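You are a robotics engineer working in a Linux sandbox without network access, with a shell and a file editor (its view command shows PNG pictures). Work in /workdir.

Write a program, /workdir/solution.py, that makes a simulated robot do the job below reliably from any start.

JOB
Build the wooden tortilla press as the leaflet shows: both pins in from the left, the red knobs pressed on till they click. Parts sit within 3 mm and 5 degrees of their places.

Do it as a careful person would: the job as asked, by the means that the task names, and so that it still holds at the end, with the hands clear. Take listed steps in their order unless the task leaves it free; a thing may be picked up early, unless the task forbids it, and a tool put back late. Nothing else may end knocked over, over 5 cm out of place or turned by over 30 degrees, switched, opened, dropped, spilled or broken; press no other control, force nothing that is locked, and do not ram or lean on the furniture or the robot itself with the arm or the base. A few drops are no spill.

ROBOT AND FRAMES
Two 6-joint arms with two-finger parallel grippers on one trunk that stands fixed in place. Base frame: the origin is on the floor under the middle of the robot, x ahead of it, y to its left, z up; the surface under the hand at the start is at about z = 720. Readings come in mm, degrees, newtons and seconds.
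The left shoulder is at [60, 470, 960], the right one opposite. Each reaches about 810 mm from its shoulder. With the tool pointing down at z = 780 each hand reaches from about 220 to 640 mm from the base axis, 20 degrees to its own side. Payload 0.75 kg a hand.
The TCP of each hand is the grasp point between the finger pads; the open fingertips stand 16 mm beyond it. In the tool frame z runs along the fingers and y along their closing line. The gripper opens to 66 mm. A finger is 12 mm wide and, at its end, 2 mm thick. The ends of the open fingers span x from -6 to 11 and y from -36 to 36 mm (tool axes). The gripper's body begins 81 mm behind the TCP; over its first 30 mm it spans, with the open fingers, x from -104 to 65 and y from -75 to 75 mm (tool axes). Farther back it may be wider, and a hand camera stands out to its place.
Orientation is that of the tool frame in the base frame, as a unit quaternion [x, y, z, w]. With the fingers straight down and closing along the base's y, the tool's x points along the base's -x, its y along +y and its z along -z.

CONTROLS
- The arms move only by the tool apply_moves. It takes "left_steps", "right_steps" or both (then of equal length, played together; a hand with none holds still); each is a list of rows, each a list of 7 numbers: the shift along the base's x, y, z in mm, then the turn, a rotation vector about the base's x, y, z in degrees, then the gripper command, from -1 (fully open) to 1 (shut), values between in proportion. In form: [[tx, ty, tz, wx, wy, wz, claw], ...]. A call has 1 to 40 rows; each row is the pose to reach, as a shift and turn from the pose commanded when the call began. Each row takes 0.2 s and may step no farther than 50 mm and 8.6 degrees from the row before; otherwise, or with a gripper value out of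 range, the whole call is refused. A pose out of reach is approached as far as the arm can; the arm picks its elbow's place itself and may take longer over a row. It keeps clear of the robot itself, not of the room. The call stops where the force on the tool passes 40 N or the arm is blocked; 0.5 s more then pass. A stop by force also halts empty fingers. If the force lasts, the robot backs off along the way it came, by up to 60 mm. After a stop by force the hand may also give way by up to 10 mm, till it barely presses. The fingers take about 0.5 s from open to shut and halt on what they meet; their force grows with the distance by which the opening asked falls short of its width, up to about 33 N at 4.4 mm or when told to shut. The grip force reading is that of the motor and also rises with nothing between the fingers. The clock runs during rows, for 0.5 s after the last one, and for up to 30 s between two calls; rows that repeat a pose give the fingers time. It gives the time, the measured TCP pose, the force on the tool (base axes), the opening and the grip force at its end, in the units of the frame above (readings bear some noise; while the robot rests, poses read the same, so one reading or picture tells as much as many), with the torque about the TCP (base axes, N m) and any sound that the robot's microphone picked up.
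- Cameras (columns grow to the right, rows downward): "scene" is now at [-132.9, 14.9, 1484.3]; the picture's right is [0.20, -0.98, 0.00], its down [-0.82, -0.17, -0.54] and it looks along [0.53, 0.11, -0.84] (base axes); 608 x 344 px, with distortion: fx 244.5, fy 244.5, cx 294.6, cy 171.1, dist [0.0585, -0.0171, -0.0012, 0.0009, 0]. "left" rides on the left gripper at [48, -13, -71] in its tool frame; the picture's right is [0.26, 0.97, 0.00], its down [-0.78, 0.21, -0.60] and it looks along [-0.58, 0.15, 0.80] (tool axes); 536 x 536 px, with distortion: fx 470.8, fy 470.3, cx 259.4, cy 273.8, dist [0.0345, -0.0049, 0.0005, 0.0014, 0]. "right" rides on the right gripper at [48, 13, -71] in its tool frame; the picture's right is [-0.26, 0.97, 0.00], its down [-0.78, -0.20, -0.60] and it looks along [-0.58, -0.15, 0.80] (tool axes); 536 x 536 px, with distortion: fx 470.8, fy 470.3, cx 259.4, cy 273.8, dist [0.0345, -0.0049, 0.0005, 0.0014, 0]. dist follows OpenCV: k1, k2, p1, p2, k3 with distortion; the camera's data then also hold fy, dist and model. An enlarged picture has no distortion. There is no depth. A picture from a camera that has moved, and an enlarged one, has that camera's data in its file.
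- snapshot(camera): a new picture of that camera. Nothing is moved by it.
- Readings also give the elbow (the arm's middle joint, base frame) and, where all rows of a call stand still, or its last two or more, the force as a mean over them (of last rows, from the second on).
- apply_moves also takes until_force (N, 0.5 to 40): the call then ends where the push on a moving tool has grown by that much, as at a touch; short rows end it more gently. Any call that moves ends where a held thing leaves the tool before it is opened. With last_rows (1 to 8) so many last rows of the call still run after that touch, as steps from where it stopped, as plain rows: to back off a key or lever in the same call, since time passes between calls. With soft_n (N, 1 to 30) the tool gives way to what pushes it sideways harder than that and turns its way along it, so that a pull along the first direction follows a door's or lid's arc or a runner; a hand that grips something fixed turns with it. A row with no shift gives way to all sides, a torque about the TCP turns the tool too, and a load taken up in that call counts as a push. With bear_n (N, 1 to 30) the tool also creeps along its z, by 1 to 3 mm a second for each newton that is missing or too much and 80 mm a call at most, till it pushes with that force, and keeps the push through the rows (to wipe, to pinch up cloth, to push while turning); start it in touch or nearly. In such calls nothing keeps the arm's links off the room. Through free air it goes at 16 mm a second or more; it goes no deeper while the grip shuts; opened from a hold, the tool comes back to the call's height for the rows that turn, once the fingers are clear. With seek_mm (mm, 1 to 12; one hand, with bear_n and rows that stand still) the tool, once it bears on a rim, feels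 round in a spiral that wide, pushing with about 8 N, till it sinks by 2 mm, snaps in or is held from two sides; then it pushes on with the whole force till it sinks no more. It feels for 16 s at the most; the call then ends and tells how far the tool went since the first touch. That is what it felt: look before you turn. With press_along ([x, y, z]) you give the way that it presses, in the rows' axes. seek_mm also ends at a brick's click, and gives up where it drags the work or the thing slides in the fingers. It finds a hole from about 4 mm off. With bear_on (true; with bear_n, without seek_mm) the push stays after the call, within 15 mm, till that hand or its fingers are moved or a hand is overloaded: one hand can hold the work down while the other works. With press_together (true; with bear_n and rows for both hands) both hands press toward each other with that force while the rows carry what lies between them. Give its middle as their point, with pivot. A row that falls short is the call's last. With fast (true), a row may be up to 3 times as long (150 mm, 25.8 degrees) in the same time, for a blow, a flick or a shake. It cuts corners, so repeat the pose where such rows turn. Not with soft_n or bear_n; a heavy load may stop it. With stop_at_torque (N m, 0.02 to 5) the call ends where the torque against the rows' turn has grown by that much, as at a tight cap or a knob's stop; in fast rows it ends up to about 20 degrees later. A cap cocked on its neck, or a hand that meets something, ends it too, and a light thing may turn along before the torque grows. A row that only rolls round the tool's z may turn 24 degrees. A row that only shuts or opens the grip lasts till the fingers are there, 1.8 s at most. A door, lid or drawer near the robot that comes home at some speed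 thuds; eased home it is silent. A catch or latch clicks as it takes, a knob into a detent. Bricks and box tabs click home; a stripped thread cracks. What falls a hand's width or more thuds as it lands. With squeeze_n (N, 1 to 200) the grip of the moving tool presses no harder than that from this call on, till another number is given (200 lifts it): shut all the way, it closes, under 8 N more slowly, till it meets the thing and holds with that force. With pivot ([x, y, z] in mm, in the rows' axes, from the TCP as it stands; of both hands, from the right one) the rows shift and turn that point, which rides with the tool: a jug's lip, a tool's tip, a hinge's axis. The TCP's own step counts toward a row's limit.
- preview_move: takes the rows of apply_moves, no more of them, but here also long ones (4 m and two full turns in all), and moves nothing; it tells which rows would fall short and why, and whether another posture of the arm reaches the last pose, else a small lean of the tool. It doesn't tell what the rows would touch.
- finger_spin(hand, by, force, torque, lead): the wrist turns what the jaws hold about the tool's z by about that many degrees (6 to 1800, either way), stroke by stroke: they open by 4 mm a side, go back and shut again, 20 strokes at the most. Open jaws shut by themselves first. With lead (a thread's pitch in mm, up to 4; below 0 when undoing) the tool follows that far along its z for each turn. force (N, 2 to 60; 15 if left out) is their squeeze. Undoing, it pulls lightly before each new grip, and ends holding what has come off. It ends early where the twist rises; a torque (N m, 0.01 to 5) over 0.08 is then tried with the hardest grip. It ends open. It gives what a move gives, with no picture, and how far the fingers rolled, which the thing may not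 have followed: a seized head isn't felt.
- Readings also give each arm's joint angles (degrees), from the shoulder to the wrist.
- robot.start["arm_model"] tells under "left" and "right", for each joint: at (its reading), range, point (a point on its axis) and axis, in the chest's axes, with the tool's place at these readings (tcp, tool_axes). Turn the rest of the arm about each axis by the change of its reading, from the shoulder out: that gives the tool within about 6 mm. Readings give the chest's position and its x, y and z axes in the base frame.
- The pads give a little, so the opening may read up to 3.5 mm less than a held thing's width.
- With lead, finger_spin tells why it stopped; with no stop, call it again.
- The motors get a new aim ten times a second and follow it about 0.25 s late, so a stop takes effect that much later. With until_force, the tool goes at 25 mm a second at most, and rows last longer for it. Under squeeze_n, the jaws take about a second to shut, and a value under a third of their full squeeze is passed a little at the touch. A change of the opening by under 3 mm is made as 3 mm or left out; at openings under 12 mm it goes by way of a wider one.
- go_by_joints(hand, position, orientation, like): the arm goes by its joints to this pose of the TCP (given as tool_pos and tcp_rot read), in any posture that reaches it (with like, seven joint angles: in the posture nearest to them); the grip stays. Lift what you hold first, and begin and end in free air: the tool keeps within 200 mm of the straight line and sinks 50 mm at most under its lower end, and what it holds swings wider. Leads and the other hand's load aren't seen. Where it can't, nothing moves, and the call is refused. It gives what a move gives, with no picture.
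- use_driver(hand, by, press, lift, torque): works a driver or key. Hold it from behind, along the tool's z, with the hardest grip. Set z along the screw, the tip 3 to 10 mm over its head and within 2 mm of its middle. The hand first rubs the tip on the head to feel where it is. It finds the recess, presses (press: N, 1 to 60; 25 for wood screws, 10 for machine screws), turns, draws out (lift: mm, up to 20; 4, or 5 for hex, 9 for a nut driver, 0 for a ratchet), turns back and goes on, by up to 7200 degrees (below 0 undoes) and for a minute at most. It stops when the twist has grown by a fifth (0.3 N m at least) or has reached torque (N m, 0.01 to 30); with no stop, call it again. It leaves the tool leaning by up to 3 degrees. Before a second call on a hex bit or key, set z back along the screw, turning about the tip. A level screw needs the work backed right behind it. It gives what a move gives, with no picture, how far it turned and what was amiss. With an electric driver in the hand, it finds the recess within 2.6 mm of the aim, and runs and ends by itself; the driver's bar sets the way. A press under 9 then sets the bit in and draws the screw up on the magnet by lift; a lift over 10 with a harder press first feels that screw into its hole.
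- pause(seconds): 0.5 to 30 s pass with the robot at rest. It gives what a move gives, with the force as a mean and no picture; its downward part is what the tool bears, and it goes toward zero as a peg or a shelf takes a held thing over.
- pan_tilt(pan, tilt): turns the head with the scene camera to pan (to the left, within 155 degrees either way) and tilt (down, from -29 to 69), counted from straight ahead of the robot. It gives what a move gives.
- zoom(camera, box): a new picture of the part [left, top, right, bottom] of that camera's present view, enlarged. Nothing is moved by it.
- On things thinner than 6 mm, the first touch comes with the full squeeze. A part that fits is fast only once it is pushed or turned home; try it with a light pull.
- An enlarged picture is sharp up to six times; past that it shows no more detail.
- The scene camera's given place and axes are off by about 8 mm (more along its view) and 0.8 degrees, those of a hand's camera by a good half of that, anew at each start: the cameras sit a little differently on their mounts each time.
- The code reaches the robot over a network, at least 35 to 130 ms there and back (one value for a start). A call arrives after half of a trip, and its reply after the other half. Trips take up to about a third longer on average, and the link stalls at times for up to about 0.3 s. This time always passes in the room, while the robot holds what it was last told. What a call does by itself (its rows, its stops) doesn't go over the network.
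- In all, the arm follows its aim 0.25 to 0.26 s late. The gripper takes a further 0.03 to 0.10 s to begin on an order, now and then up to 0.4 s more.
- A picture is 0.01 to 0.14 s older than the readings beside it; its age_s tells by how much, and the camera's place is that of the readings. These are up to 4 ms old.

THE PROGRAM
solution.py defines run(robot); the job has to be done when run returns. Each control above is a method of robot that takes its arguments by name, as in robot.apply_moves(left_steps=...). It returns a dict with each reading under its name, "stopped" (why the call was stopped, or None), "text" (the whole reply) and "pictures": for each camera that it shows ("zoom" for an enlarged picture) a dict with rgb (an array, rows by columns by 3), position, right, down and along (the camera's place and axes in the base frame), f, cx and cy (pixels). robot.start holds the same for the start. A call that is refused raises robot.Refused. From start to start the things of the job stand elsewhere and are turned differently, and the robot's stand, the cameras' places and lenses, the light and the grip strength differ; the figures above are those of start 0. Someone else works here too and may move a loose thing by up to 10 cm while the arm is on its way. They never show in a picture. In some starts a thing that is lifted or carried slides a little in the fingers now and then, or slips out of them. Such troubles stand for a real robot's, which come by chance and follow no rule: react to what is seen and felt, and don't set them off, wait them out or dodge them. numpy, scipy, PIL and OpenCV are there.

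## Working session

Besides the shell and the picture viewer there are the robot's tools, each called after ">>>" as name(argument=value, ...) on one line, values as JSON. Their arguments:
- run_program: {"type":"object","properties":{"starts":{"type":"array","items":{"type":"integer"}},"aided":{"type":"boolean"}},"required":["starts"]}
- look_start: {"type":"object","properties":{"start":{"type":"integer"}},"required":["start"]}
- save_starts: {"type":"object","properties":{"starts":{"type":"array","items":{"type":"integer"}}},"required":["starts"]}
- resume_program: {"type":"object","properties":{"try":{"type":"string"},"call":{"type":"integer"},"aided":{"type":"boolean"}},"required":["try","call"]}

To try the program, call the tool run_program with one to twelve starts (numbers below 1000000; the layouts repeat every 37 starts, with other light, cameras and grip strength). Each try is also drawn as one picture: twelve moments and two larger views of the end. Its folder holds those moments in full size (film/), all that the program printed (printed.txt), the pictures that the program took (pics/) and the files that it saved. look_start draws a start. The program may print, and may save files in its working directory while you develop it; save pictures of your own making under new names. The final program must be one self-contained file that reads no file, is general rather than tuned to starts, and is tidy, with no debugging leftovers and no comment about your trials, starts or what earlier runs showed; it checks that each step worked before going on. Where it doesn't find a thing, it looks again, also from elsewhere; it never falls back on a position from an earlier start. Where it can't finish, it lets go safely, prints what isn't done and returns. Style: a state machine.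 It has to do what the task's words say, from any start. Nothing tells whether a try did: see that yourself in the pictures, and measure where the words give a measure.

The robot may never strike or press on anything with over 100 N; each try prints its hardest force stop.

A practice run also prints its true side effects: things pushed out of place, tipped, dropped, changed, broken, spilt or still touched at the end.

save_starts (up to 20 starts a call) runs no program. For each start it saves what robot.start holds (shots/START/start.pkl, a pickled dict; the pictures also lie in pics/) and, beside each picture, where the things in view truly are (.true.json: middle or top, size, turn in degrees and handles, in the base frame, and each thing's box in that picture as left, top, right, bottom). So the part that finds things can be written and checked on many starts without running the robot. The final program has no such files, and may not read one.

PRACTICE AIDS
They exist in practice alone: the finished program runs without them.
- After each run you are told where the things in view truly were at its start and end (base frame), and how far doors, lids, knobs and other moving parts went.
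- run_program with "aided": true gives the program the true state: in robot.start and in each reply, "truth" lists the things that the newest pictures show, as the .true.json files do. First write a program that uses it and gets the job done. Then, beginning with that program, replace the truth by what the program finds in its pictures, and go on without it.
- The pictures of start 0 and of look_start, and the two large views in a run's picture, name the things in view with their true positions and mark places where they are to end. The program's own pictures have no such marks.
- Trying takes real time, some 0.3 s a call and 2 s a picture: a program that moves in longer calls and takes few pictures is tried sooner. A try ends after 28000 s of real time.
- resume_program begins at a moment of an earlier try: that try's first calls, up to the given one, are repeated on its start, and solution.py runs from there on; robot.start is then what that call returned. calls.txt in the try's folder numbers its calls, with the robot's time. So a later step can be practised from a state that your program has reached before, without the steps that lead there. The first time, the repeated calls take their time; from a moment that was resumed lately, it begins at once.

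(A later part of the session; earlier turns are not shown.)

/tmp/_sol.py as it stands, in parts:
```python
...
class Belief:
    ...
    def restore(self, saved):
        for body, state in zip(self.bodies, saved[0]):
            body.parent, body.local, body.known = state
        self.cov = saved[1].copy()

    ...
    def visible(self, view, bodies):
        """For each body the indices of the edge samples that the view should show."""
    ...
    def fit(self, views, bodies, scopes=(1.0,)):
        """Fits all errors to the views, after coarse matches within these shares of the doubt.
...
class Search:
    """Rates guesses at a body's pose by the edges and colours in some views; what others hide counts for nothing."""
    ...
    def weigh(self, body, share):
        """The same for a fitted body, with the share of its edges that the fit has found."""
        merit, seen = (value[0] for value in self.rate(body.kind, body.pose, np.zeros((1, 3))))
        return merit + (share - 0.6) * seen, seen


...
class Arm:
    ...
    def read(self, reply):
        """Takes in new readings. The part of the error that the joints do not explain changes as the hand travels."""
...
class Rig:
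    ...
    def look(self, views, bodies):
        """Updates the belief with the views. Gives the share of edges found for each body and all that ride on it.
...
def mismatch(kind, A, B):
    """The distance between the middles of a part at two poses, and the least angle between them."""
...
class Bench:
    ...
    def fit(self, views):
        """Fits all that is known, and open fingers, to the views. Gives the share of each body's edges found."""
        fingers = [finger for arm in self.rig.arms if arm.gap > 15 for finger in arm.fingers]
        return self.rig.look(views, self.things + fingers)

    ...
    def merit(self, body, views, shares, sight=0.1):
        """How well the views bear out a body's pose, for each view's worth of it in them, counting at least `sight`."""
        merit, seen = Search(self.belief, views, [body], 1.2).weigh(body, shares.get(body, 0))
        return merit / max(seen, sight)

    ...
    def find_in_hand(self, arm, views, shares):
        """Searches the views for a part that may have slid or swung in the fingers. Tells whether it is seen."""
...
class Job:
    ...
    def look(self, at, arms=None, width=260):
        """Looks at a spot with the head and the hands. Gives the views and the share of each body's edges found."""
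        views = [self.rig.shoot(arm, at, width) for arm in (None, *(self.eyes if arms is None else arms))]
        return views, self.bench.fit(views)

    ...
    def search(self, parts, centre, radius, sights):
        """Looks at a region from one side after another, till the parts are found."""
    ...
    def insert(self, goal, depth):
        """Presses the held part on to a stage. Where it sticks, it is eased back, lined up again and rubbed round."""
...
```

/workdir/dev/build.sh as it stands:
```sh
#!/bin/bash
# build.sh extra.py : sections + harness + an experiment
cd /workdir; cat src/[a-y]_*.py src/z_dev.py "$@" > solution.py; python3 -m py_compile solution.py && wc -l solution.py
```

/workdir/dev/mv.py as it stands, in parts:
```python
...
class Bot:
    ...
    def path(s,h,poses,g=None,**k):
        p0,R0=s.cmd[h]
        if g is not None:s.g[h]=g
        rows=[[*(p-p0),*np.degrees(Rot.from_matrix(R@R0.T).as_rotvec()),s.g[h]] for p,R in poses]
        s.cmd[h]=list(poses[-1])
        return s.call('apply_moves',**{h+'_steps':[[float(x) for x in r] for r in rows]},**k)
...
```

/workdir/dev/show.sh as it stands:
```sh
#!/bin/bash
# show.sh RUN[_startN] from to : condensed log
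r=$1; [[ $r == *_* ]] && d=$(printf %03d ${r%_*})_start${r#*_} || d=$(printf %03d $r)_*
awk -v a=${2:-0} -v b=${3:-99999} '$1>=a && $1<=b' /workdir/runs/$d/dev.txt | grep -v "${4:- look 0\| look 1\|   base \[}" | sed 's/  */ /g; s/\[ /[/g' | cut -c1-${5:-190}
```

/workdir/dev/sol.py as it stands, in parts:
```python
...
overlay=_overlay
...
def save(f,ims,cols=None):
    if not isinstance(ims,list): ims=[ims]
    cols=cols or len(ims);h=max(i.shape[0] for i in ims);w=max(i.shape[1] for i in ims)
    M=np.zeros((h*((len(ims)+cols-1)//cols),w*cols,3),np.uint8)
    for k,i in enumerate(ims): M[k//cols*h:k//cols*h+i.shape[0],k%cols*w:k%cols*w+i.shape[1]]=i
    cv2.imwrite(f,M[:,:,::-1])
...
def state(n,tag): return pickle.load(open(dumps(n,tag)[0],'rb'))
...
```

```bash
cd /workdir/dev; cat > /tmp/t_e.py <<'E'
import sys; sys.path.insert(0,'/workdir/dev')
import types; m=types.ModuleType('sol'); sys.modules['sol']=m; exec(open('/workdir/dev/sol.py').read(),m.__dict__); globals().update(m.__dict__)
ims=[]
for tag in ('0115_019','0125_023','0156_029'):
    j,views,bodies,aa,k,_=state('43_58',tag); sh=j.rig.look(views,bodies); arm=j.arm; p=arm.held
    a=overlay(j.belief,views[1],[p]+arm.fingers)
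    print(tag,'share',sh[p],'merit',j.bench.merit(p,views,sh), 'weigh',Search(j.belief,views,[p],1.2).weigh(p,sh[p]),[len(j.belief.visible(v,[p]).get(p,())) for v in views])
    r=j.bench.find_in_hand(arm,views,sh)
    f=j.belief.fit(views,[p]); c=np.array(list(f.values())).reshape(-1,2); s=c[:,0]@c[:,1]/c[:,0].sum()
    print('   after',r,c.tolist(),Search(j.belief,views,[p],1.2).weigh(p,s))
    ims+=[a,overlay(j.belief,views[1],[p]+arm.fingers)]
save('/tmp/m.png',ims[::2]+ims[1::2],3)
E
python3 /tmp/t_e.py
```

```text
0115_019 share 0.6873315572738647 merit 0.2725155889987946 weigh (np.float64(0.2725155889987946), np.float64(1.0)) [0, 96]
   after True [[97.0, 0.6774181723594666]] (np.float64(0.26385757476091387), np.float64(1.0))
0125_023 share 0.7052773833274841 merit 0.3452936165034771 weigh (np.float64(0.3452936165034771), np.float64(1.0)) [0, 83]
   after True [[83.0, 0.8050581216812134]] (np.float64(0.4852751433849335), np.float64(1.0))
0156_029 share 0.7121526002883911 merit 0.29044979959726336 weigh (np.float64(0.29044979959726336), np.float64(1.0)) [0, 98]
   after True [[46.0, 0.7793670296669006]] (np.float64(0.4482145454734564), np.float64(1.0))
```

View /tmp/m.png

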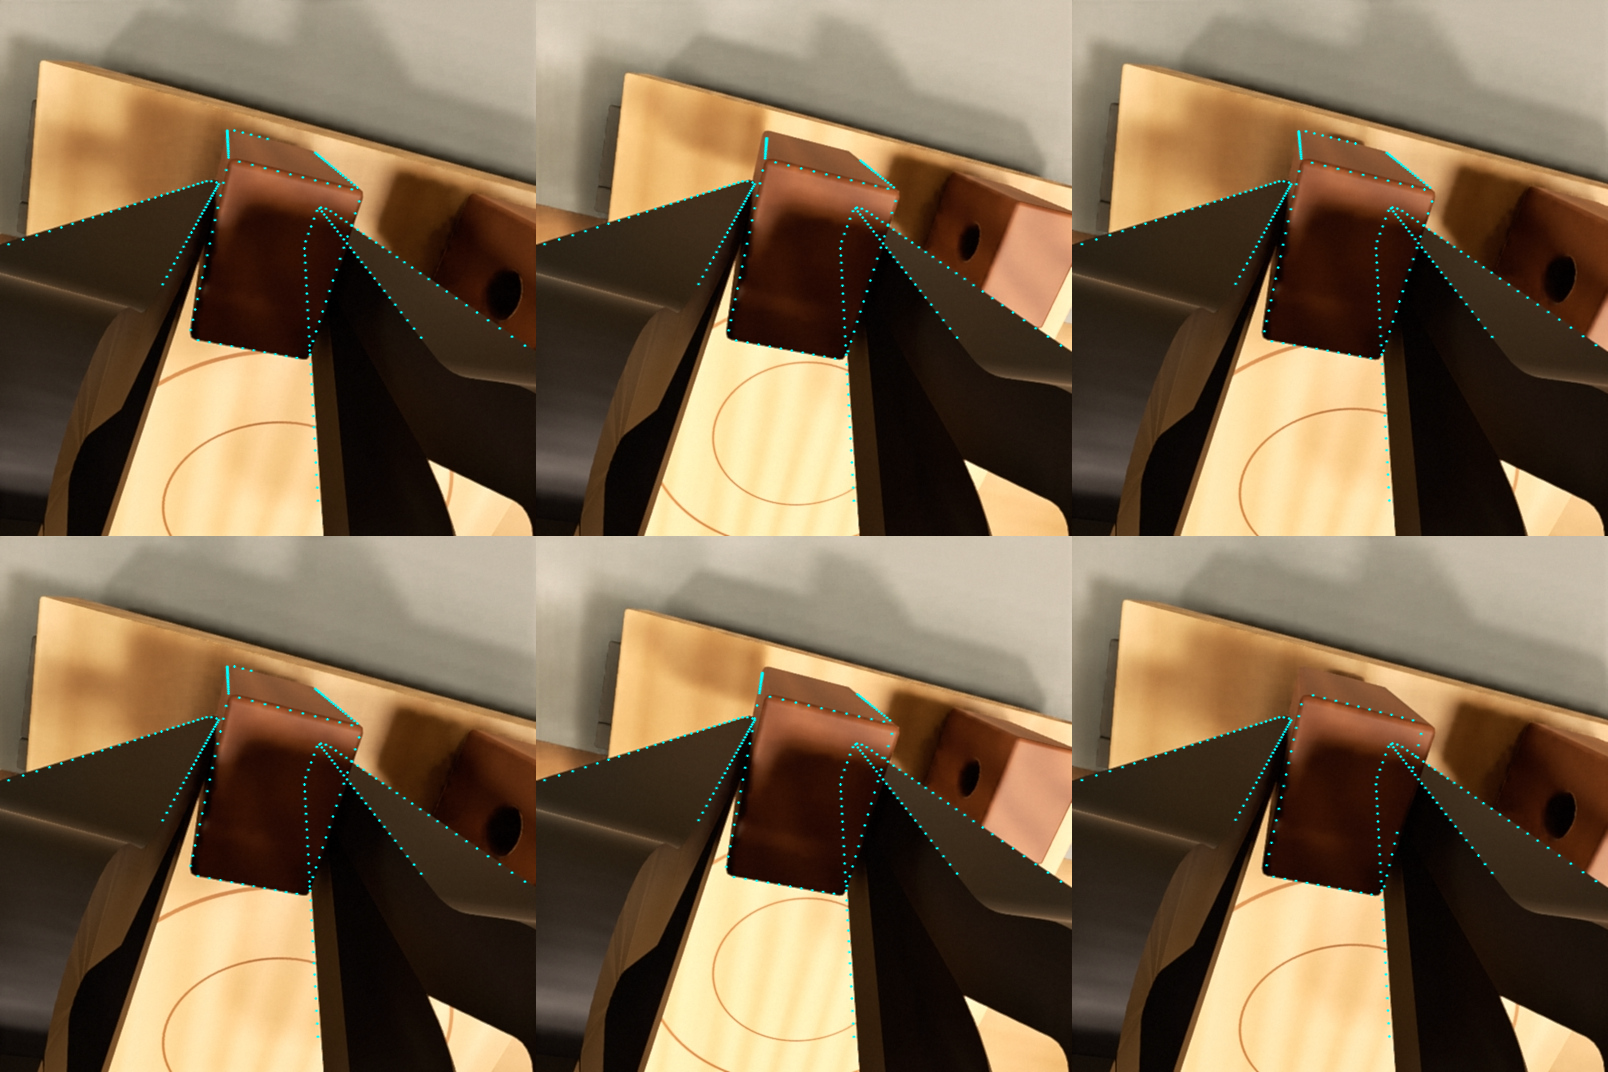

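```bash
cd /workdir/dev; cat > /tmp/t_f.py <<'E'
import sys; sys.path.insert(0,'/workdir/dev')
import types; m=types.ModuleType('sol'); sys.modules['sol']=m; exec(open('/workdir/dev/sol.py').read(),m.__dict__); globals().update(m.__dict__)
import re
cases=[]
for d in sorted(glob.glob('/workdir/runs/03[2-9]_*')+glob.glob('/workdir/runs/04*')):
    if not os.path.exists(d+'/dev.txt'): continue
    L=open(d+'/dev.txt').read().split('\n'); last=None
    for l in L:
        mm=re.search(r' look (\d+_\d+)',l)
        if mm: last=mm.group(1)
        if 'watch False' in l or '! watch the' in l and 'not to be seen in the hand' in l:
            b=os.path.basename(d); cases.append(('%d_%s'%(int(b[:3]),b.split('start')[1]),last,'lost' if '!' in l else 'jump'))
print(len(cases))
def count(j,p,views):
    s=j.belief.save(); f=j.belief.fit(views,[p]); j.belief.restore(s)
    for v in views: v.pose=v.camera.pose
    c=np.array(list(f.values())).reshape(-1,2); return c[:,0].sum(),c[:,0]@c[:,1]
k0=int(sys.argv[1])
for run,tag,what in cases[k0::2]:
    try: j,views,bodies,aa,k,_=state(run,tag)
    except Exception as e: print(run,tag,'no dump'); continue
    arm=j.arm; p=arm.held
    if p is None: continue
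    sh=j.rig.look(views,bodies); before=p.local; n0,f0=count(j,p,views); m0=j.bench.merit(p,views,sh)
    a=overlay(j.belief,views[1],[p])
    r=j.bench.find_in_hand(arm,views,sh) if sh.get(p,0)<0.85 else None
    n1,f1=count(j,p,views); m1=j.bench.merit(p,views,{p:f1/max(n1,1)})
    save('/tmp/c_%s_%s.png'%(run,tag),[cv2.resize(i,None,fx=.5,fy=.5,interpolation=cv2.INTER_AREA) for i in (a,overlay(j.belief,views[1],[p]))])
    print(run,tag,what,p.kind,r,'share %.2f  n %d found %d merit %.2f -> n %d found %d merit %.2f  jump %.1f %.1f'%(sh.get(p,0),n0,f0,m0,n1,f1,m1,*mismatch(p.kind,before,p.local)),flush=True)
E
(python3 /tmp/t_f.py 0 > /tmp/f0.txt 2>&1 &  python3 /tmp/t_f.py 1 > /tmp/f1.txt 2>&1; wait); sort /tmp/f0.txt /tmp/f1.txt
```

```text
28
28
34_44 0353_063 lost knob False share 0.50  n 147 found 74 merit -0.12 -> n 147 found 74 merit -0.11  jump 0.0 0.0
35_23 0521_091 jump pin True share 0.54  n 324 found 179 merit 0.19 -> n 332 found 284 merit 0.53  jump 3.2 5.5
35_27 0519_103 jump pin True share 0.62  n 323 found 203 merit 0.25 -> n 323 found 203 merit 0.26  jump 0.0 0.0
37_62 0543_097 jump pin True share 0.60  n 321 found 202 merit 0.24 -> n 329 found 230 merit 0.36  jump 6.8 8.1
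37_84 0545_091 lost bar False share 0.44  n 238 found 103 merit -0.70 -> n 238 found 103 merit -0.71  jump 0.0 0.0
37_84 0547_094 lost bar False share 0.36  n 242 found 87 merit -0.80 -> n 242 found 87 merit -0.80  jump 0.0 0.0
37_84 0549_097 lost bar False share 0.30  n 252 found 73 merit -0.86 -> n 252 found 73 merit -0.86  jump 0.0 0.0
37_85 0279_048 lost pin False share 0.44  n 319 found 139 merit 0.26 -> n 319 found 139 merit 0.26  jump 0.0 0.0
37_88 0222_040 jump lid None share 0.91  n 523 found 468 merit 1.01 -> n 523 found 468 merit 1.00  jump 0.0 0.0
37_91 0519_086 jump pin True share 0.78  n 323 found 251 merit 0.68 -> n 323 found 251 merit 0.68  jump 0.0 0.0
39_84 0547_008 jump lever True share 0.73  n 188 found 137 merit 0.88 -> n 188 found 137 merit 0.88  jump 0.0 0.0
40_31 0050_007 jump block True share 0.52  n 269 found 136 merit 0.14 -> n 243 found 222 merit 0.95  jump 10.3 0.4
40_32 0128_022 jump post None share 0.97  n 186 found 172 merit 1.12 -> n 186 found 172 merit 1.08  jump 0.0 0.0
40_89 0057_008 jump block None share 0.93  n 205 found 191 merit 0.93 -> n 205 found 191 merit 0.94  jump 0.0 0.0
40_89 0094_016 jump block True share 0.52  n 282 found 153 merit 0.09 -> n 259 found 230 merit 0.83  jump 10.6 2.0
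40_89 0498_092 jump pin True share 0.62  n 321 found 204 merit 0.25 -> n 325 found 282 merit 0.49  jump 4.9 6.6
42_34 0564_005 jump lever True share 0.84  n 205 found 174 merit 0.81 -> n 205 found 174 merit 0.82  jump 0.0 0.0
43_58 0115_019 jump block True share 0.69  n 97 found 65 merit 0.27 -> n 97 found 65 merit 0.26  jump 0.0 0.0
43_58 0121_022 jump block True share 0.69  n 198 found 138 merit 0.75 -> n 198 found 138 merit 0.75  jump 0.0 0.0
43_58 0125_023 jump block True share 0.71  n 85 found 60 merit 0.35 -> n 83 found 66 merit 0.49  jump 0.8 0.9
43_58 0132_025 jump block True share 0.71  n 46 found 32 merit 0.45 -> n 89 found 75 merit 0.74  jump 9.7 15.6
43_58 0156_029 jump block True share 0.71  n 99 found 68 merit 0.29 -> n 46 found 35 merit 0.47  jump 8.8 15.8
43_59 0251_053 lost pin False share 0.41  n 323 found 132 merit -0.12 -> n 323 found 132 merit -0.11  jump 0.0 0.0
43_60 0147_028 jump post True share 0.60  n 324 found 205 merit 0.68 -> n 334 found 303 merit 1.04  jump 3.7 1.2
43_63 0082_014 jump block True share 0.57  n 188 found 105 merit 0.04 -> n 189 found 176 merit 0.71  jump 5.6 1.6
43_64 0545_113 jump pin True share 0.59  n 319 found 199 merit 0.34 -> n 327 found 294 merit 0.72  jump 4.4 6.2
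43_72 0084_014 lost block False share 0.47  n 130 found 61 merit -0.12 -> n 130 found 61 merit -0.11  jump 0.0 0.0
43_72 0298_055 lost pin False share 0.48  n 317 found 148 merit -0.20 -> n 317 found 148 merit -0.21  jump 0.0 0.0
```

```bash
cd /workdir; for s in 72 59 61 63 65 66 60 54; do echo "== $s"; grep -n "TROUBLE\|STOP" runs/043_start$s/dev.txt | sed 's/  */ /g' | cut -c1-170; done
```

```text
== 72
76: 84 158 TROUBLE the block is not to be seen in the hand
294: 298 475 TROUBLE the pin is not to be seen in the hand
390: 413 648 STOP stopped in row 4 (right hand): the force on the tool passed its limit at 40 N (the readings are from after the stop); the commanded pose is now the me
795: 930 1550 TROUBLE the left fingers cannot get at the lid
== 59
253: 251 421 TROUBLE the pin is not to be seen in the hand
== 61
384: 421 700 STOP stopped in row 3 (right hand): the force on the tool passed its limit at 40 N (the readings are from after the stop); the commanded pose is now the me
385: 424 702 TROUBLE the push on the knob was stopped
== 63
384: 412 639 STOP stopped in row 7 (left hand): the held thing left the tool; the commanded pose is now the measured one
386: 414 641 TROUBLE the left hand met something on its way
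396: 417 645 TROUBLE the bar has slipped from the fingers
== 65
289: 308 480 TROUBLE the pin does not go in
== 66
185: 185 314 STOP stopped in row 1 (right hand): the held thing left the tool; the commanded pose is now the measured one
187: 187 315 TROUBLE the left hand met something on its way
197: 190 320 TROUBLE the lid has slipped from the fingers
== 60
483: 507 810 STOP stopped in row 5 (left hand): the force on the tool passed its limit at 40 N (the readings are from after the stop); the commanded pose is now the mea
== 54
```

```bash
cd /workdir; python3 - <<'E'
import cv2,numpy as np
ims=[]
for r,t in (('043_start72','0084_014'),('043_start72','0298_055'),('043_start59','0251_053')):
    a=cv2.imread(f'/tmp/heavy/{r}/ov/{t}.jpg'); ims.append(a[:,:1144])
cv2.imwrite('/tmp/m.png',cv2.resize(np.vstack(ims),None,fx=.85,fy=.85,interpolation=cv2.INTER_AREA))
E
dev/show.sh 43_72 70 100 "   base \[\|settle" 175 | head -24; echo; dev/show.sh 43_72 288 312 "   base \[\|settle" 175 | head -22; echo; dev/show.sh 43_59 245 262 "   base \[\|settle" 175 | head -20
```

```text
 71 131 look 0071_011 board 0.92 base 1.00 lid 0.96 lever 0.88 knob 0.85 knob 0.86 block 0.96 pin 0.89 pin 0.61 finger 0.60 finger 0.89 | l 0.1/0.1 r 0.1/0.0 cpu 0.5
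 71 131 watch True nose [-0.2 0.4 0.6] ang 1.5 sd [0.2 0.3 0.2 0.4 0.3 0.3] F [-8.8 7.6 7.5] gap 31.1
 72 133 grip l 46 -> 46.1
 75 136 look 0075_012 board 0.90 base 0.95 lid 0.95 lever 0.86 knob 0.88 knob 0.88 block 0.86 pin 0.95 pin 0.55 finger 0.88 finger 1.00 | l 0.5/0.1 r 0.1/0.0 cpu 0.6
 75 136 released [99.6 -31.2 0.5] [0.2 -0.3 -1.3]
 75 136 ===== next_step right hinge block 2 cpu 31
 75 136 placed right hinge block [99.6 -31.2 0.5] [0.2 -0.3 -1.3] misfit [0.5 0.5 1.3]
 75 136 ===== pick left hinge block 1 cpu 31
 75 136 plan block [737.8 283.9 735.7] left cost 6.9+10.5 z [0.63, -0.08, -0.77] open 52 tip [2.7 0. 10.2]
 76 151 travel l [710. 287.3 763.6] miss 2.1 0.3 q [18. 56. 64. -19. 22. 23.]
 78 151 look 0078_013 board 0.87 post 0.94 block 0.89 bar 1.00 pin 0.61 finger 0.89 finger 0.87 | l 1.2/0.1 r 0.4/0.1 cpu 0.4
 81 156 grip l 0 -> 21.1
 82 158 ===== mate left hinge block 1 cpu 40
 84 158 look 0084_014 board 0.84 post 0.97 block 0.48 bar 1.00 pin 0.54 finger 0.78 finger 0.91 | l 0.4/0.1 r 0.1/0.0 cpu 0.5
 84 158 ! watch the block is not to be seen in the hand
 84 158 TROUBLE the block is not to be seen in the hand
 84 158 ===== take_stock left hinge block 1 cpu 41
 85 165 travel l [325.6 469.9 983.4] miss 9.7 2.0 q [0. -17. 120. -1. 75. -1.]
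 86 165 look 0086_015 board 0.96 | l 0.0/0.0 r 0.0/0.0 cpu 0.2
 87 165 look 0087_016 board 0.91 base 0.98 lid 0.99 lever 0.91 knob 0.87 knob 0.77 post 1.00 block 0.86 pin 0.92 pin 0.60 | l 0.0/0.0 r 0.0/0.0 cpu 0.3
 87 165 ===== next_step left hinge block 1 cpu 42
 87 165 placed right hinge block [99.7 -31.1 0.5] [0.3 -0.3 -1.1] misfit [0.5 0.5 1.2]
 87 165 ===== mate left hinge block 2 cpu 42
 89 165 look 0089_017 board 0.99 block 0.71 bar 0.99 finger 0.78 finger 0.98 | l 0.9/0.5 r 0.2/0.0 cpu 0.4

 288 462 look 0288_054 board 0.86 base 0.94 lid 0.99 lever 0.65 knob 0.85 knob 0.95 post 0.99 post 0.95 block 0.91 block 0.93 bar 0.95 pin 0.89 pin 0.53 finger 0.80 finger 0.8
 295 472 grip l 0 -> 20.5
 296 475 ===== mate hinge pin 1 cpu 120
 298 475 look 0298_055 board 0.86 base 0.96 lid 0.99 lever 0.91 knob 0.89 knob 0.86 block 0.95 block 0.88 bar 0.89 pin 0.47 pin 0.44 finger 0.80 finger 0.90 | l 1.0/0.1 r 0.1/
 298 475 ! watch the pin is not to be seen in the hand
 298 475 TROUBLE the pin is not to be seen in the hand
 298 475 ===== take_stock hinge pin 1 cpu 122
 299 482 travel l [326.8 469.9 979.9] miss 6.1 1.2 q [1. -16. 120. -1. 75. -0.]
 300 482 look 0300_056 board 0.92 | l 0.0/0.0 r 0.0/0.0 cpu 0.2
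 301 482 look 0301_057 board 0.92 base 0.97 lid 0.99 lever 0.95 knob 0.89 knob 0.84 post 1.00 post 0.95 block 0.98 block 0.83 pin 0.62 | l 0.0/0.0 r 0.0/0.0 cpu 0.3
 301 482 ===== next_step hinge pin 1 cpu 123
 301 482 placed lid [15.7 -0.1 -0.2] [-0.1 -0.1 -0.3] misfit [0.5 0.3 0.3]
 301 482 ===== mate hinge pin 2 cpu 123
 303 482 look 0303_058 board 0.98 bar 1.00 pin 0.38 finger 0.77 finger 0.92 | l 2.0/0.4 r 0.2/0.0 cpu 0.6
 303 482 watch True nose [-52.2 565.5 127.1] ang 90.3 sd [0.9 0.6 1. 0.7 0.3 0.5] F [12.4 -1.5 0.6] gap 20.5
 304 494 travel r [466.2 -94.8 852.7] miss 3.3 0.5 q [26. 37. 94. 76. 51. -25.]
 307 494 look 0307_059 board 0.86 base 0.93 lid 0.97 lever 0.93 knob 0.82 block 0.89 block 0.85 bar 0.93 pin 0.64 pin 0.59 finger 0.77 finger 0.93 | l 0.1/0.1 r 1.2/0.1 cpu 1.

 248 419 grip l 0 -> 20.6
 249 421 ===== mate hinge pin 1 cpu 166
 251 421 look 0251_053 board 0.89 base 0.94 lid 0.98 lever 0.85 knob 0.87 knob 0.79 block 0.80 block 0.95 bar 0.97 pin 0.39 pin 0.71 finger 0.65 finger 0.95 | l 1.0/0.2 r 0.0/
 251 421 ! watch the pin is not to be seen in the hand
 251 421 TROUBLE the pin is not to be seen in the hand
 251 421 ===== take_stock hinge pin 1 cpu 168
 252 429 travel l [327.6 470.4 981.7] miss 7.8 1.7 q [1. -16. 119. -3. 74. -1.]
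 253 429 look 0253_054 board 0.94 | l 0.0/0.0 r 0.0/0.0 cpu 0.2
 254 429 look 0254_055 board 0.96 base 0.97 lid 1.00 lever 0.92 knob 0.91 post 0.91 post 1.00 block 0.83 block 0.96 | l 0.0/0.0 r 0.0/0.0 cpu 0.4
 254 429 ===== next_step hinge pin 1 cpu 169
 254 429 placed lid [14.7 0.7 0.1] [0. -0.1 -0. ] misfit [0.2 0.8 0.1]
 254 429 ===== mate hinge pin 2 cpu 169
 256 429 look 0256_056 board 0.95 bar 0.95 pin 0.57 finger 0.74 finger 0.96 | l 1.0/0.4 r 0.0/0.0 cpu 0.6
 256 429 watch True nose [-34.7 516.2 146.3] ang 90.1 sd [0.8 0.6 0.9 0.7 0.3 0.4] F [13.2 -0.2 0.7] gap 20.8
 257 440 travel r [469.6 -41.4 842.8] miss 4.6 0.4 q [31. 42. 86. 79. 48. -26.]
 260 440 look 0260_057 board 0.90 base 0.91 lid 0.97 lever 0.79 knob 0.85 block 0.78 block 0.95 bar 0.97 pin 0.90 pin 0.79 finger 0.73 finger 0.95 | l 0.2/0.1 r 1.0/0.4 cpu 1.
```

View /tmp/m.png

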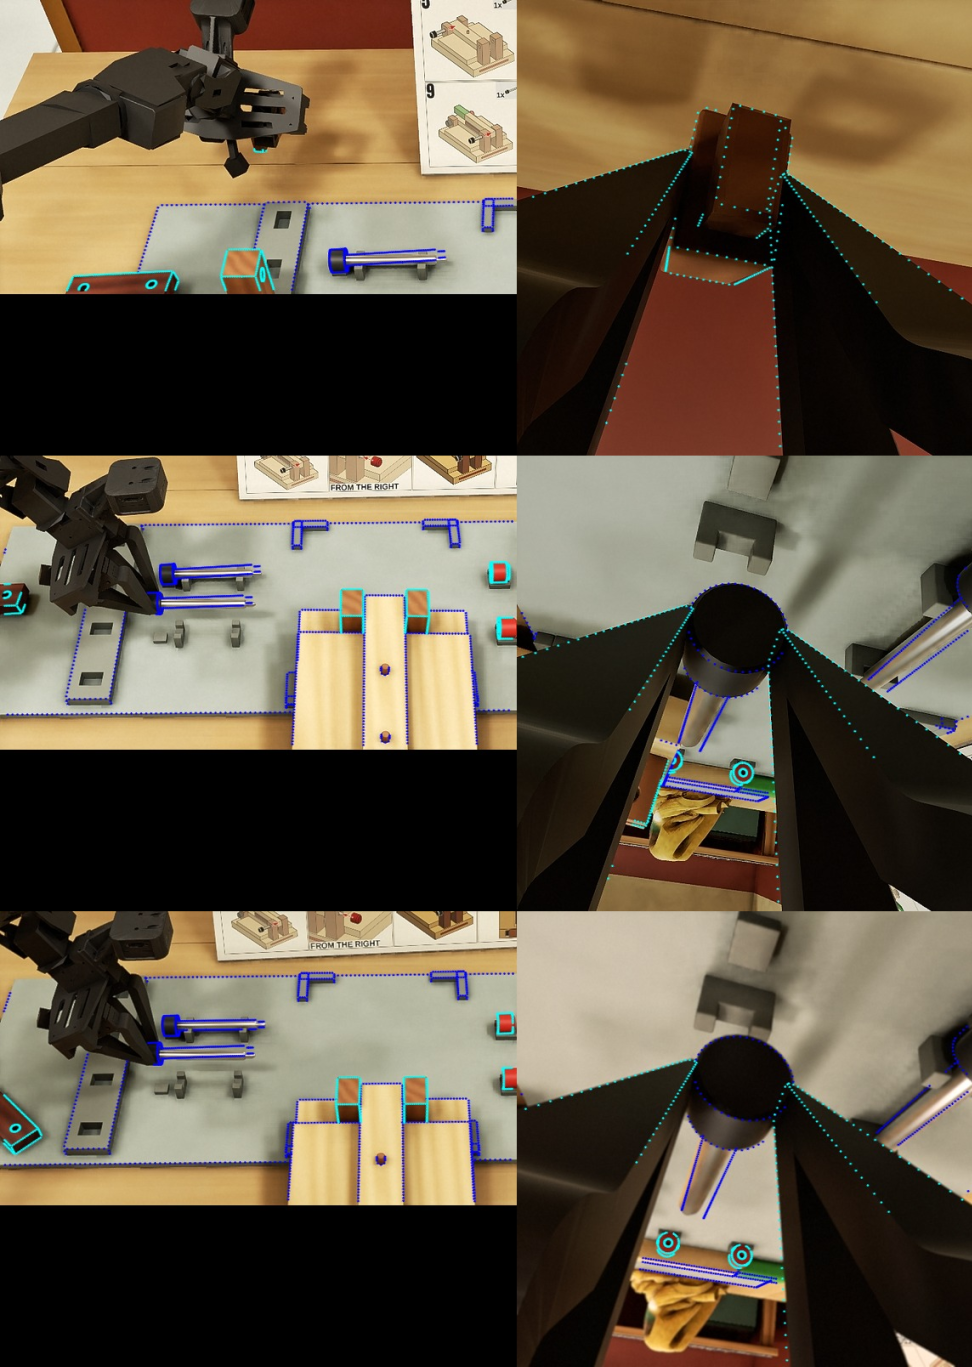

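```bash
cd /workdir; ls; wc -l src/*; cat src/f_bench.py
```

```text
__pycache__
dev
mont.py
pics
runs
shots
solution.py
src
start0
t1.py
t2.py
t3.py
tab.py
   150 src/a_geometry.py
   245 src/b_shapes.py
   369 src/c_vision.py
    87 src/d_search.py
   487 src/e_robot.py
   277 src/f_bench.py
   198 src/g_grasps.py
   950 src/h_job.py
    64 src/z_dev.py
  2827 total

# ------------------------------------------------------------------------------------------------ on the table

def turns_about(axis, count):
    return [pose(turn=axis * 360 * k / count) for k in range(count)]


# The rotations that leave a part looking the same, and the directions in a part that can point up when it rests.
SYMMETRIES = {"block": turns_about(Z, 2), "post": turns_about(Z, 2), "lever": turns_about(X, 2),
              "bar": [A @ B for A in turns_about(Z, 2) for B in turns_about(X, 2)],
              "pin": turns_about(Y, 24), "knob": turns_about(Y, 24), "lid": [pose()], "base": [pose()]}
UPWARD = {"block": [Z, X, Y, -Z], "post": [Z, X, Y, -Z], "lid": [Z], "lever": [Z, Y], "bar": [Z, Y], "base": [Z],
          "pin": [unit(Z + Y / 14), -Y], "knob": [Z, Y, -Y]}
LENGTHWISE = {"block": Z, "post": Z, "lid": X, "lever": X, "bar": X, "pin": Y}


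def resting_poses(kind, up, step):
    """A part at rest on z = 0 with its middle over the origin, in all headings that look different."""
    shape, axis = SHAPES[kind], np.cross(up, Z)
    T = pose(turn=(unit(axis) if axis.any() else X) * np.arccos(up[2]) / DEGREE)
    T[:3, 3] = -np.r_[carry(T, shape.middle)[:2], carry(T, shape.skin)[:, 2].min()]
    period = 360 / sum(np.allclose(carry(S, up), up) for S in SYMMETRIES[kind])
    headings = np.linspace(0, period, int(np.ceil(period / step)), endpoint=False)
    return [pose(turn=heading * Z) @ T for heading in headings]


def propped_poses(kind, step):
    """A long part with one end on the origin and the other one propped up, in all headings that look different."""
    sides = [up for up in UPWARD[kind] if kind in LENGTHWISE and abs(up @ LENGTHWISE[kind]) < 0.5]
    ups = [unit(up + sign * np.tan(slope * DEGREE) * LENGTHWISE[kind])
           for up, sign, slope in itertools.product(sides, (1, -1), (14, 22, 30, 39))]
    poses = [T for up in ups for T in resting_poses(kind, up, step)]
    return [shifted(T, -min(carry(T, SHAPES[kind].skin), key=Z.dot)) for T in poses]


def mismatch(kind, A, B):
    """The distance between the middles of a part at two poses, and the least angle between them."""
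    middle = SHAPES[kind].middle
    angles = [np.arccos(np.clip((np.trace((inv(A) @ B @ S)[:3, :3]) - 1) / 2, -1, 1)) for S in SYMMETRIES[kind]]
    if kind in ("pin", "knob"):
        angles = [np.arccos(np.clip(A[:3, 1] @ B[:3, 1], -1, 1))]
    return length(carry(A, middle) - carry(B, middle)), min(angles) / DEGREE


def distinct(kind, poses, distance, angle, most=7):
    """The first few of the poses that differ from each other by a distance or by an angle."""
    kept = []
    for T in poses:
        if all(np.any(np.greater(mismatch(kind, T, other), (distance, angle))) for other in kept):
            kept.append(T)
        if len(kept) == most:
            break
    return kept


def resting_base(along, tipping=(-145, -112)):
    """The pose of the base, in the board's axes, when its middle is drawn out to `along`.

    It rides on the near brackets with its far edge on the board, then tips till its near edge is on the table.
    """
    if along > -1.2:
        return pose((along, 0, BASE_THICKNESS))
    tilts = -(BRACKET_HEIGHT + BOARD_THICKNESS) / max(-11 - along, 100), BRACKET_HEIGHT / max(241 + along, 100)
    tilt = np.interp(along, tipping, tilts)
    return pose((along, 0, BRACKET_HEIGHT - (along + 126) * tilt), tilt / DEGREE * Y) @ pose(BASE_THICKNESS * Z)


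TRACK = (-185, -150, -112, -90, -70, -55, -46, -39, -32, -25, -18, -11, -5, -1.5, -0.5, 0.5)  # the base's stops
ASKEW = np.array([-15.0, 4.0])  # how far its near and its far end are aside as it comes up to the far brackets


class Bench:
    """The board, the base and the loose parts, and the search for them."""

    def __init__(self, rig):
        self.belief = belief = rig.belief
        self.rig, self.room = rig, rig.room
        self.board = belief.add(Body("board", rig.room, pose((560, 0, TABLE_Z + BOARD_THICKNESS))),
                                spread((45, 45, 3), (0.2, 0.2, 2)))
        self.base = belief.add(Body("base", self.board, pose(BASE_THICKNESS * Z)),
                               spread((0.8, 0.8, 0.1), (0.05, 0.05, 0.4)))
        for kind in ("leaflet", "shirt"):
            belief.add(Body(kind, self.board))
        self.parts = [belief.add(Body(kind, self.board, pose(place)), spread(1, 1))
                      for kind, places in STOCK.items() for place in places or [(0, 400, 0)]]
        for part in self.parts:
            part.known = False

    @property
    def things(self):
        return [body for body in (self.board, self.base, *self.parts) if body.known]

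    @property
    def base_ends(self):
        """The middles of the base's near and far lower edge, in the board's axes."""
        return carry(self.base.local, [(-120, 0, -BASE_THICKNESS), (120, 0, -BASE_THICKNESS)])

    @property
    def along(self):
        return self.base_ends[:, 0].mean()

    @property
    def base_is_home(self):
        return self.along > -2.5 and self.base_ends[:, 2].max() < 2.5

    def base_corners(self):
        """The side to which the base is turned, and how far its leading and trailing corner are in the far brackets."""
        corners = carry(self.base.local, [(120, 85, -BASE_THICKNESS), (120, -85, -BASE_THICKNESS)])[:, 0] - BRACKET_END
        return 1 if corners[1] > corners[0] else -1, corners.max(), corners.min()

    def course(self):
        """The next stage of the base's way home: how far along the board, and how far aside its near and far end.

        The far brackets leave a millimetre of play. So the base comes up askew and one corner goes in with room to
        spare. Then it swings straight, its far end bearing on that corner's bracket, while the other corner goes in.
        """
        (side, leading, trailing), ends = self.base_corners(), self.base_ends[:, 1]
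        if leading > 1.5 and trailing < 3:
            near, far = side * ends
            swing = min(far - near, 7.5)
            return self.along + 3.5, side * (max(far - swing, -1.5) - np.array([far - near - swing, 0]))
        stop = next(stop for stop in TRACK if stop >= min(self.along + 2.5, 0))
        most = 0.45 * max(stop - self.along, 1)
        return stop, ends + (side * ASKEW * (trailing < 3) - ends).clip(-most, most)

    def hitch(self, slack):
        """The end of the base (0 near, 1 far) that has to go sideways before it can slide on, and to where; or None."""
        side, leading, trailing = self.base_corners()
        near, far = side * self.base_ends[:, 1]
        if trailing >= 3 and far < 5:
            room = np.interp(self.along, (-25, -5, -1.5, 0), (14, 2.2, 1.3, 0.3))
            return (0, 0.0) if abs(near) > slack + room else None
        if leading > 1.5:
            return (1, -1.5 * side) if far > (2 if trailing > -2.5 else 9) + slack else None
        if leading > -42 and abs(far - ASKEW[1]) > np.interp(leading, (-42, -6), (13, 3.8)) + slack / 2:
            return 1, ASKEW[1] * side
        caught = abs(0.8 * near + 0.2 * far) < 1.5  # It has sunk between the near brackets and can only turn there.
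        return (0, ASKEW[0] * side) if leading > -6 and far - near < 10 - slack and not caught else None

    def fit(self, views):
        """Fits all that is known, and open fingers, to the views. Gives the share of each body's edges found."""
        fingers = [finger for arm in self.rig.arms if arm.gap > 15 for finger in arm.fingers]
        return self.rig.look(views, self.things + fingers)

    def floors(self, spots):
        """The points over these spots on which a thing could rest: level ones, and those on the press with its tilt."""
        origins, depth = np.c_[spots, np.full(len(spots), TABLE_Z + 200)], np.full(len(spots), 205.0)
        tilted = np.zeros(len(spots), bool)
        for body in self.things:
            if body.root is self.room:
                back = inv(body.pose)
                reach = SHAPES[body.kind].cast(carry(back, origins), -back[:3, 2])
                tilted, depth = np.where(reach < depth, body.rides_on(self.base), tilted), np.minimum(depth, reach)
        points = origins - np.outer(depth, Z)
        return (points[~tilted], pose()), (points[tilted], pose(turn=turn_of(self.base.pose)))

    def guesses(self, kind, search, poses, spots):
        """Where a part could rest, in one of these poses over one of these spots; the most likely first."""
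        (colour, patch), found = next(iter(PATCHES[kind].items())), []
        for floor, tilt in self.floors(spots):
            tested, shifts = np.inf, []
            for T in (tilt @ T for T in poses if len(floor)):
                if length((inner := carry(T, patch.mean(axis=0))) - tested) > 5:
                    tested, shifts = inner, floor[search.tinted(colour, floor + inner)]
                if len(shifts):
                    merit = search.rate(kind, T, shifts)[0]
                    found += [(merit[i], shifted(T, shifts[i])) for i in np.argsort(-merit)[:4]]
        return [T for merit, T in sorted(found, key=lambda guess: -guess[0]) if merit > 0.05]

    def overlaps(self, body, T):
        shape = SHAPES[body.kind]
        core = carry(T, (shape.skin + shape.middle) / 2)
        others = [other for other in self.things if other not in (self.board, body)]
        return any(SHAPES[other.kind].gap(carry(inv(other.pose), core)) < 0 for other in others)

    def merit(self, body, views, shares, sight=0.1):
        """How well the views bear out a body's pose, for each view's worth of it in them, counting at least `sight`."""
        merit, seen = Search(self.belief, views, [body], 1.2).weigh(body, shares.get(body, 0))
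        return merit / max(seen, sight)

    def choose(self, body, views, guesses, parent, least):
        """Tries guesses (pose, deviations, their frame), and keeps the best one if its merit is at least `least`."""
        belief, judge = self.belief, Search(self.belief, views, [body], 1.2)
        saved, best = belief.save(), (0.0, None)
        for T, deviations, frame in guesses:
            belief.put(body, parent, T, deviations, frame)
            counts = np.array(list(belief.fit(views, [body]).values())).reshape(-1, 2)
            merit, seen = judge.weigh(body, counts[:, 0] @ counts[:, 1] / max(counts[:, 0].sum(), 1))
            better = merit > max(best[0], least * seen) and seen > 0.3
            if better and not (parent is self.board and self.overlaps(body, body.pose)):
                best = (merit, belief.save())
            belief.restore(saved)
        belief.restore(best[1] or saved)
        for view in views:
            view.pose = view.camera.pose
        return best[1] is not None

    def find_again(self, part, views):
        """Searches the views for a part that is not quite where it was."""
        before, part.known = part.pose, False
        return (self.choose(part, views, [(before, spread(3, 3), pose(part.middle))], part.parent, 0.55)
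                or self.find_in_stock(part, views) or self.find(part, views, part.middle, 125))

    def find_in_stock(self, part, views):
        places = [self.board.pose @ pose(place) for place in STOCK[part.kind]]
        guesses = [(T, spread((0.8, 0.8, 0.3), (0.6, 0.6, 1.5)), T) for T in places if not self.overlaps(part, T)]
        return self.choose(part, views, guesses, self.board, 0.38)

    def find(self, part, views, centre, radius):
        """Searches the views for a part that is not known at present, lying flat or leaning. Tells if it was found."""
        kind, shape = part.kind, SHAPES[part.kind]
        least = 0.68 if kind in ("block", "post", "bar", "lid") else 0.58
        coarse, tilt = max(3.0, shape.size / 14), 4 if kind == "bar" else 1.5
        search, step = Search(self.belief, views, (), coarse), 1.6 * coarse / shape.size / DEGREE

        def likely(poses, reach):
            found = self.guesses(kind, search, poses, grid(centre[:2] - reach, centre[:2] + reach, 1.6 * coarse))
            return distinct(kind, (T for T in found if not self.overlaps(part, T)), 3 * coarse, 25)

        def fits(poses, deviations):
            guesses = [(T, deviations, pose(carry(T, shape.middle))) for T in poses]
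            return self.choose(part, views, guesses, self.board, least)

        lying = likely([T for up in UPWARD[kind] for T in resting_poses(kind, up, step)], radius)
        return (fits(lying, spread((coarse, coarse, 0.6 * tilt), (tilt, tilt, 6)))
                or fits(lying[:3], spread((2 * coarse, 2 * coarse, 8), (12, 12, 9)))
                or fits(likely(propped_poses(kind, step), radius + shape.size)[:4], spread(coarse, 6)))

    def base_guesses(self, views):
        """Poses for the base along the whole track on which it is drawn out, the most likely first."""
        search = Search(self.belief, views, [body for body in self.things if body.rides_on(self.base)], 5.0)
        asides, guesses = grid((0, -84, 0), (0, 84, 0), 6), []
        track = [*(resting_base(along, (-110, -109)) for along in range(-240, -110, 6)),
                 *(resting_base(along, (-146, -145)) for along in range(-144, 1, 6))]
        for rest, yaw in itertools.product(track, range(-12, 13, 3)):
            T = self.board.pose @ rest @ pose(turn=yaw * Z)
            merit = search.rate("base", T, asides)[0]
            guesses.append((merit.max(), shifted(T, asides[merit.argmax()])))
        return [T for _, T in sorted(guesses, key=lambda guess: -guess[0])]

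    def fit_base(self, views, guesses, least):
        """Fits the base from guesses (pose, deviations). Gives the shares of the best fit, if that is good enough."""
        saved, best = self.belief.save(), (least, None, None)
        for T, deviations in guesses:
            self.belief.put(self.base, self.board, T, deviations)
            shares = self.fit(views)
            if shares.get(self.base, 0) > best[0]:
                best = (shares[self.base] + 0.03, shares, self.belief.save())
            self.belief.restore(saved)
        self.belief.restore(best[2] or saved)
        return best[1]

    def find_base(self, views):
        """Searches the views for the base, first near where it was. Gives the shares of the fit."""
        near = [(self.base.pose, scale * spread((1, 1.3, 0.3), (0.4, 0.3, 0.5))) for scale in (0.5, 3, 8)]
        wide = spread((4, 4, 2), (1, 2.5, 2))
        shares = (self.fit_base(views, near, 0.6)
                  or self.fit_base(views, [(T, wide) for T in self.base_guesses(views)[:4]], 0.72))
        if not shares:
            raise Trouble("the base is not to be seen")
        return shares

    def find_in_hand(self, arm, views, shares):
        """Searches the views for a part that may have slid or swung in the fingers. Tells whether it is seen."""
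        part, pads, found = arm.held, arm.pose @ pose(FINGERTIP - 6 * Z), []
        search, slides = Search(self.belief, views, [part], 2.5), grid((-32, 0, -20), (32, 0, 32), 4) @ pads[:3, :3].T
        for swing in range(-90, 91, 6):
            T = pads @ pose(turn=swing * Y) @ inv(pads) @ part.pose
            merit = search.rate(part.kind, T, slides)[0]
            found += [(merit[i], shifted(T, slides[i])) for i in np.argsort(-merit)[:3]]
        poses = [T for _, T in sorted(found, key=lambda guess: -guess[0])]
        pinched = [T for T in poses if SHAPES[part.kind].gap((inv(T) @ pads)[None, :3, 3]) < 8]
        deviations = spread((2.5, 0.4, 2.5), (0.8, 3.5, 0.8))
        guesses = [(T, deviations, pads) for T in [part.pose, *distinct(part.kind, pinched, 7, 10)[:3]]]
        present = self.merit(part, views, shares)
        return (self.choose(part, views, guesses, arm.tool, max(0.3, present + 0.08))
                or present > 0.3 or shares.get(part, 0) > 0.5)
```

```bash
cd /workdir; cat /tmp/t_f.py; cat dev/ed.py; cat dev/fresh.sh; du -sh /workdir
```

```text
import sys; sys.path.insert(0,'/workdir/dev')
import types; m=types.ModuleType('sol'); sys.modules['sol']=m; exec(open('/workdir/dev/sol.py').read(),m.__dict__); globals().update(m.__dict__)
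import re
cases=[]
for d in sorted(glob.glob('/workdir/runs/03[2-9]_*')+glob.glob('/workdir/runs/04*')):
    if not os.path.exists(d+'/dev.txt'): continue
    L=open(d+'/dev.txt').read().split('\n'); last=None
    for l in L:
        mm=re.search(r' look (\d+_\d+)',l)
        if mm: last=mm.group(1)
        if 'watch False' in l or '! watch the' in l and 'not to be seen in the hand' in l:
            b=os.path.basename(d); cases.append(('%d_%s'%(int(b[:3]),b.split('start')[1]),last,'lost' if '!' in l else 'jump'))
print(len(cases))
def count(j,p,views):
    s=j.belief.save(); f=j.belief.fit(views,[p]); j.belief.restore(s)
    for v in views: v.pose=v.camera.pose
    c=np.array(list(f.values())).reshape(-1,2); return c[:,0].sum(),c[:,0]@c[:,1]
k0=int(sys.argv[1])
for run,tag,what in cases[k0::2]:
    try: j,views,bodies,aa,k,_=state(run,tag)
    except Exception as e: print(run,tag,'no dump'); continue
    arm=j.arm; p=arm.held
    if p is None: continue
    sh=j.rig.look(views,bodies); before=p.local; n0,f0=count(j,p,views); m0=j.bench.merit(p,views,sh)
    a=overlay(j.belief,views[1],[p])
    r=j.bench.find_in_hand(arm,views,sh) if sh.get(p,0)<0.85 else None
    n1,f1=count(j,p,views); m1=j.bench.merit(p,views,{p:f1/max(n1,1)})
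    save('/tmp/c_%s_%s.png'%(run,tag),[cv2.resize(i,None,fx=.5,fy=.5,interpolation=cv2.INTER_AREA) for i in (a,overlay(j.belief,views[1],[p]))])
    print(run,tag,what,p.kind,r,'share %.2f  n %d found %d merit %.2f -> n %d found %d merit %.2f  jump %.1f %.1f'%(sh.get(p,0),n0,f0,m0,n1,f1,m1,*mismatch(p.kind,before,p.local)),flush=True)
def sub(f,a,b):
    f='/workdir/src/'+f;s=open(f).read(); assert s.count(a)==1,(f,a,s.count(a)); open(f,'w').write(s.replace(a,b))
def cut(f,a,b,new):
    f='/workdir/src/'+f;s=open(f).read(); assert s.count(a)==1,(f,a,s.count(a)); i=s.index(a); j=s.index(b,i) if b else len(s); open(f,'w').write(s[:i]+new+s[j:])
#!/bin/bash
cd /workdir; echo "_CFG['stop'] = lambda s, name: s.attempts.get((s.state, s.step), 0) > 4 and name not in ('next_step','take_stock','return_base','true_up')" > dev/cfg.py; dev/build.sh dev/x4.py dev/cfg.py
1.1G	/workdir
```

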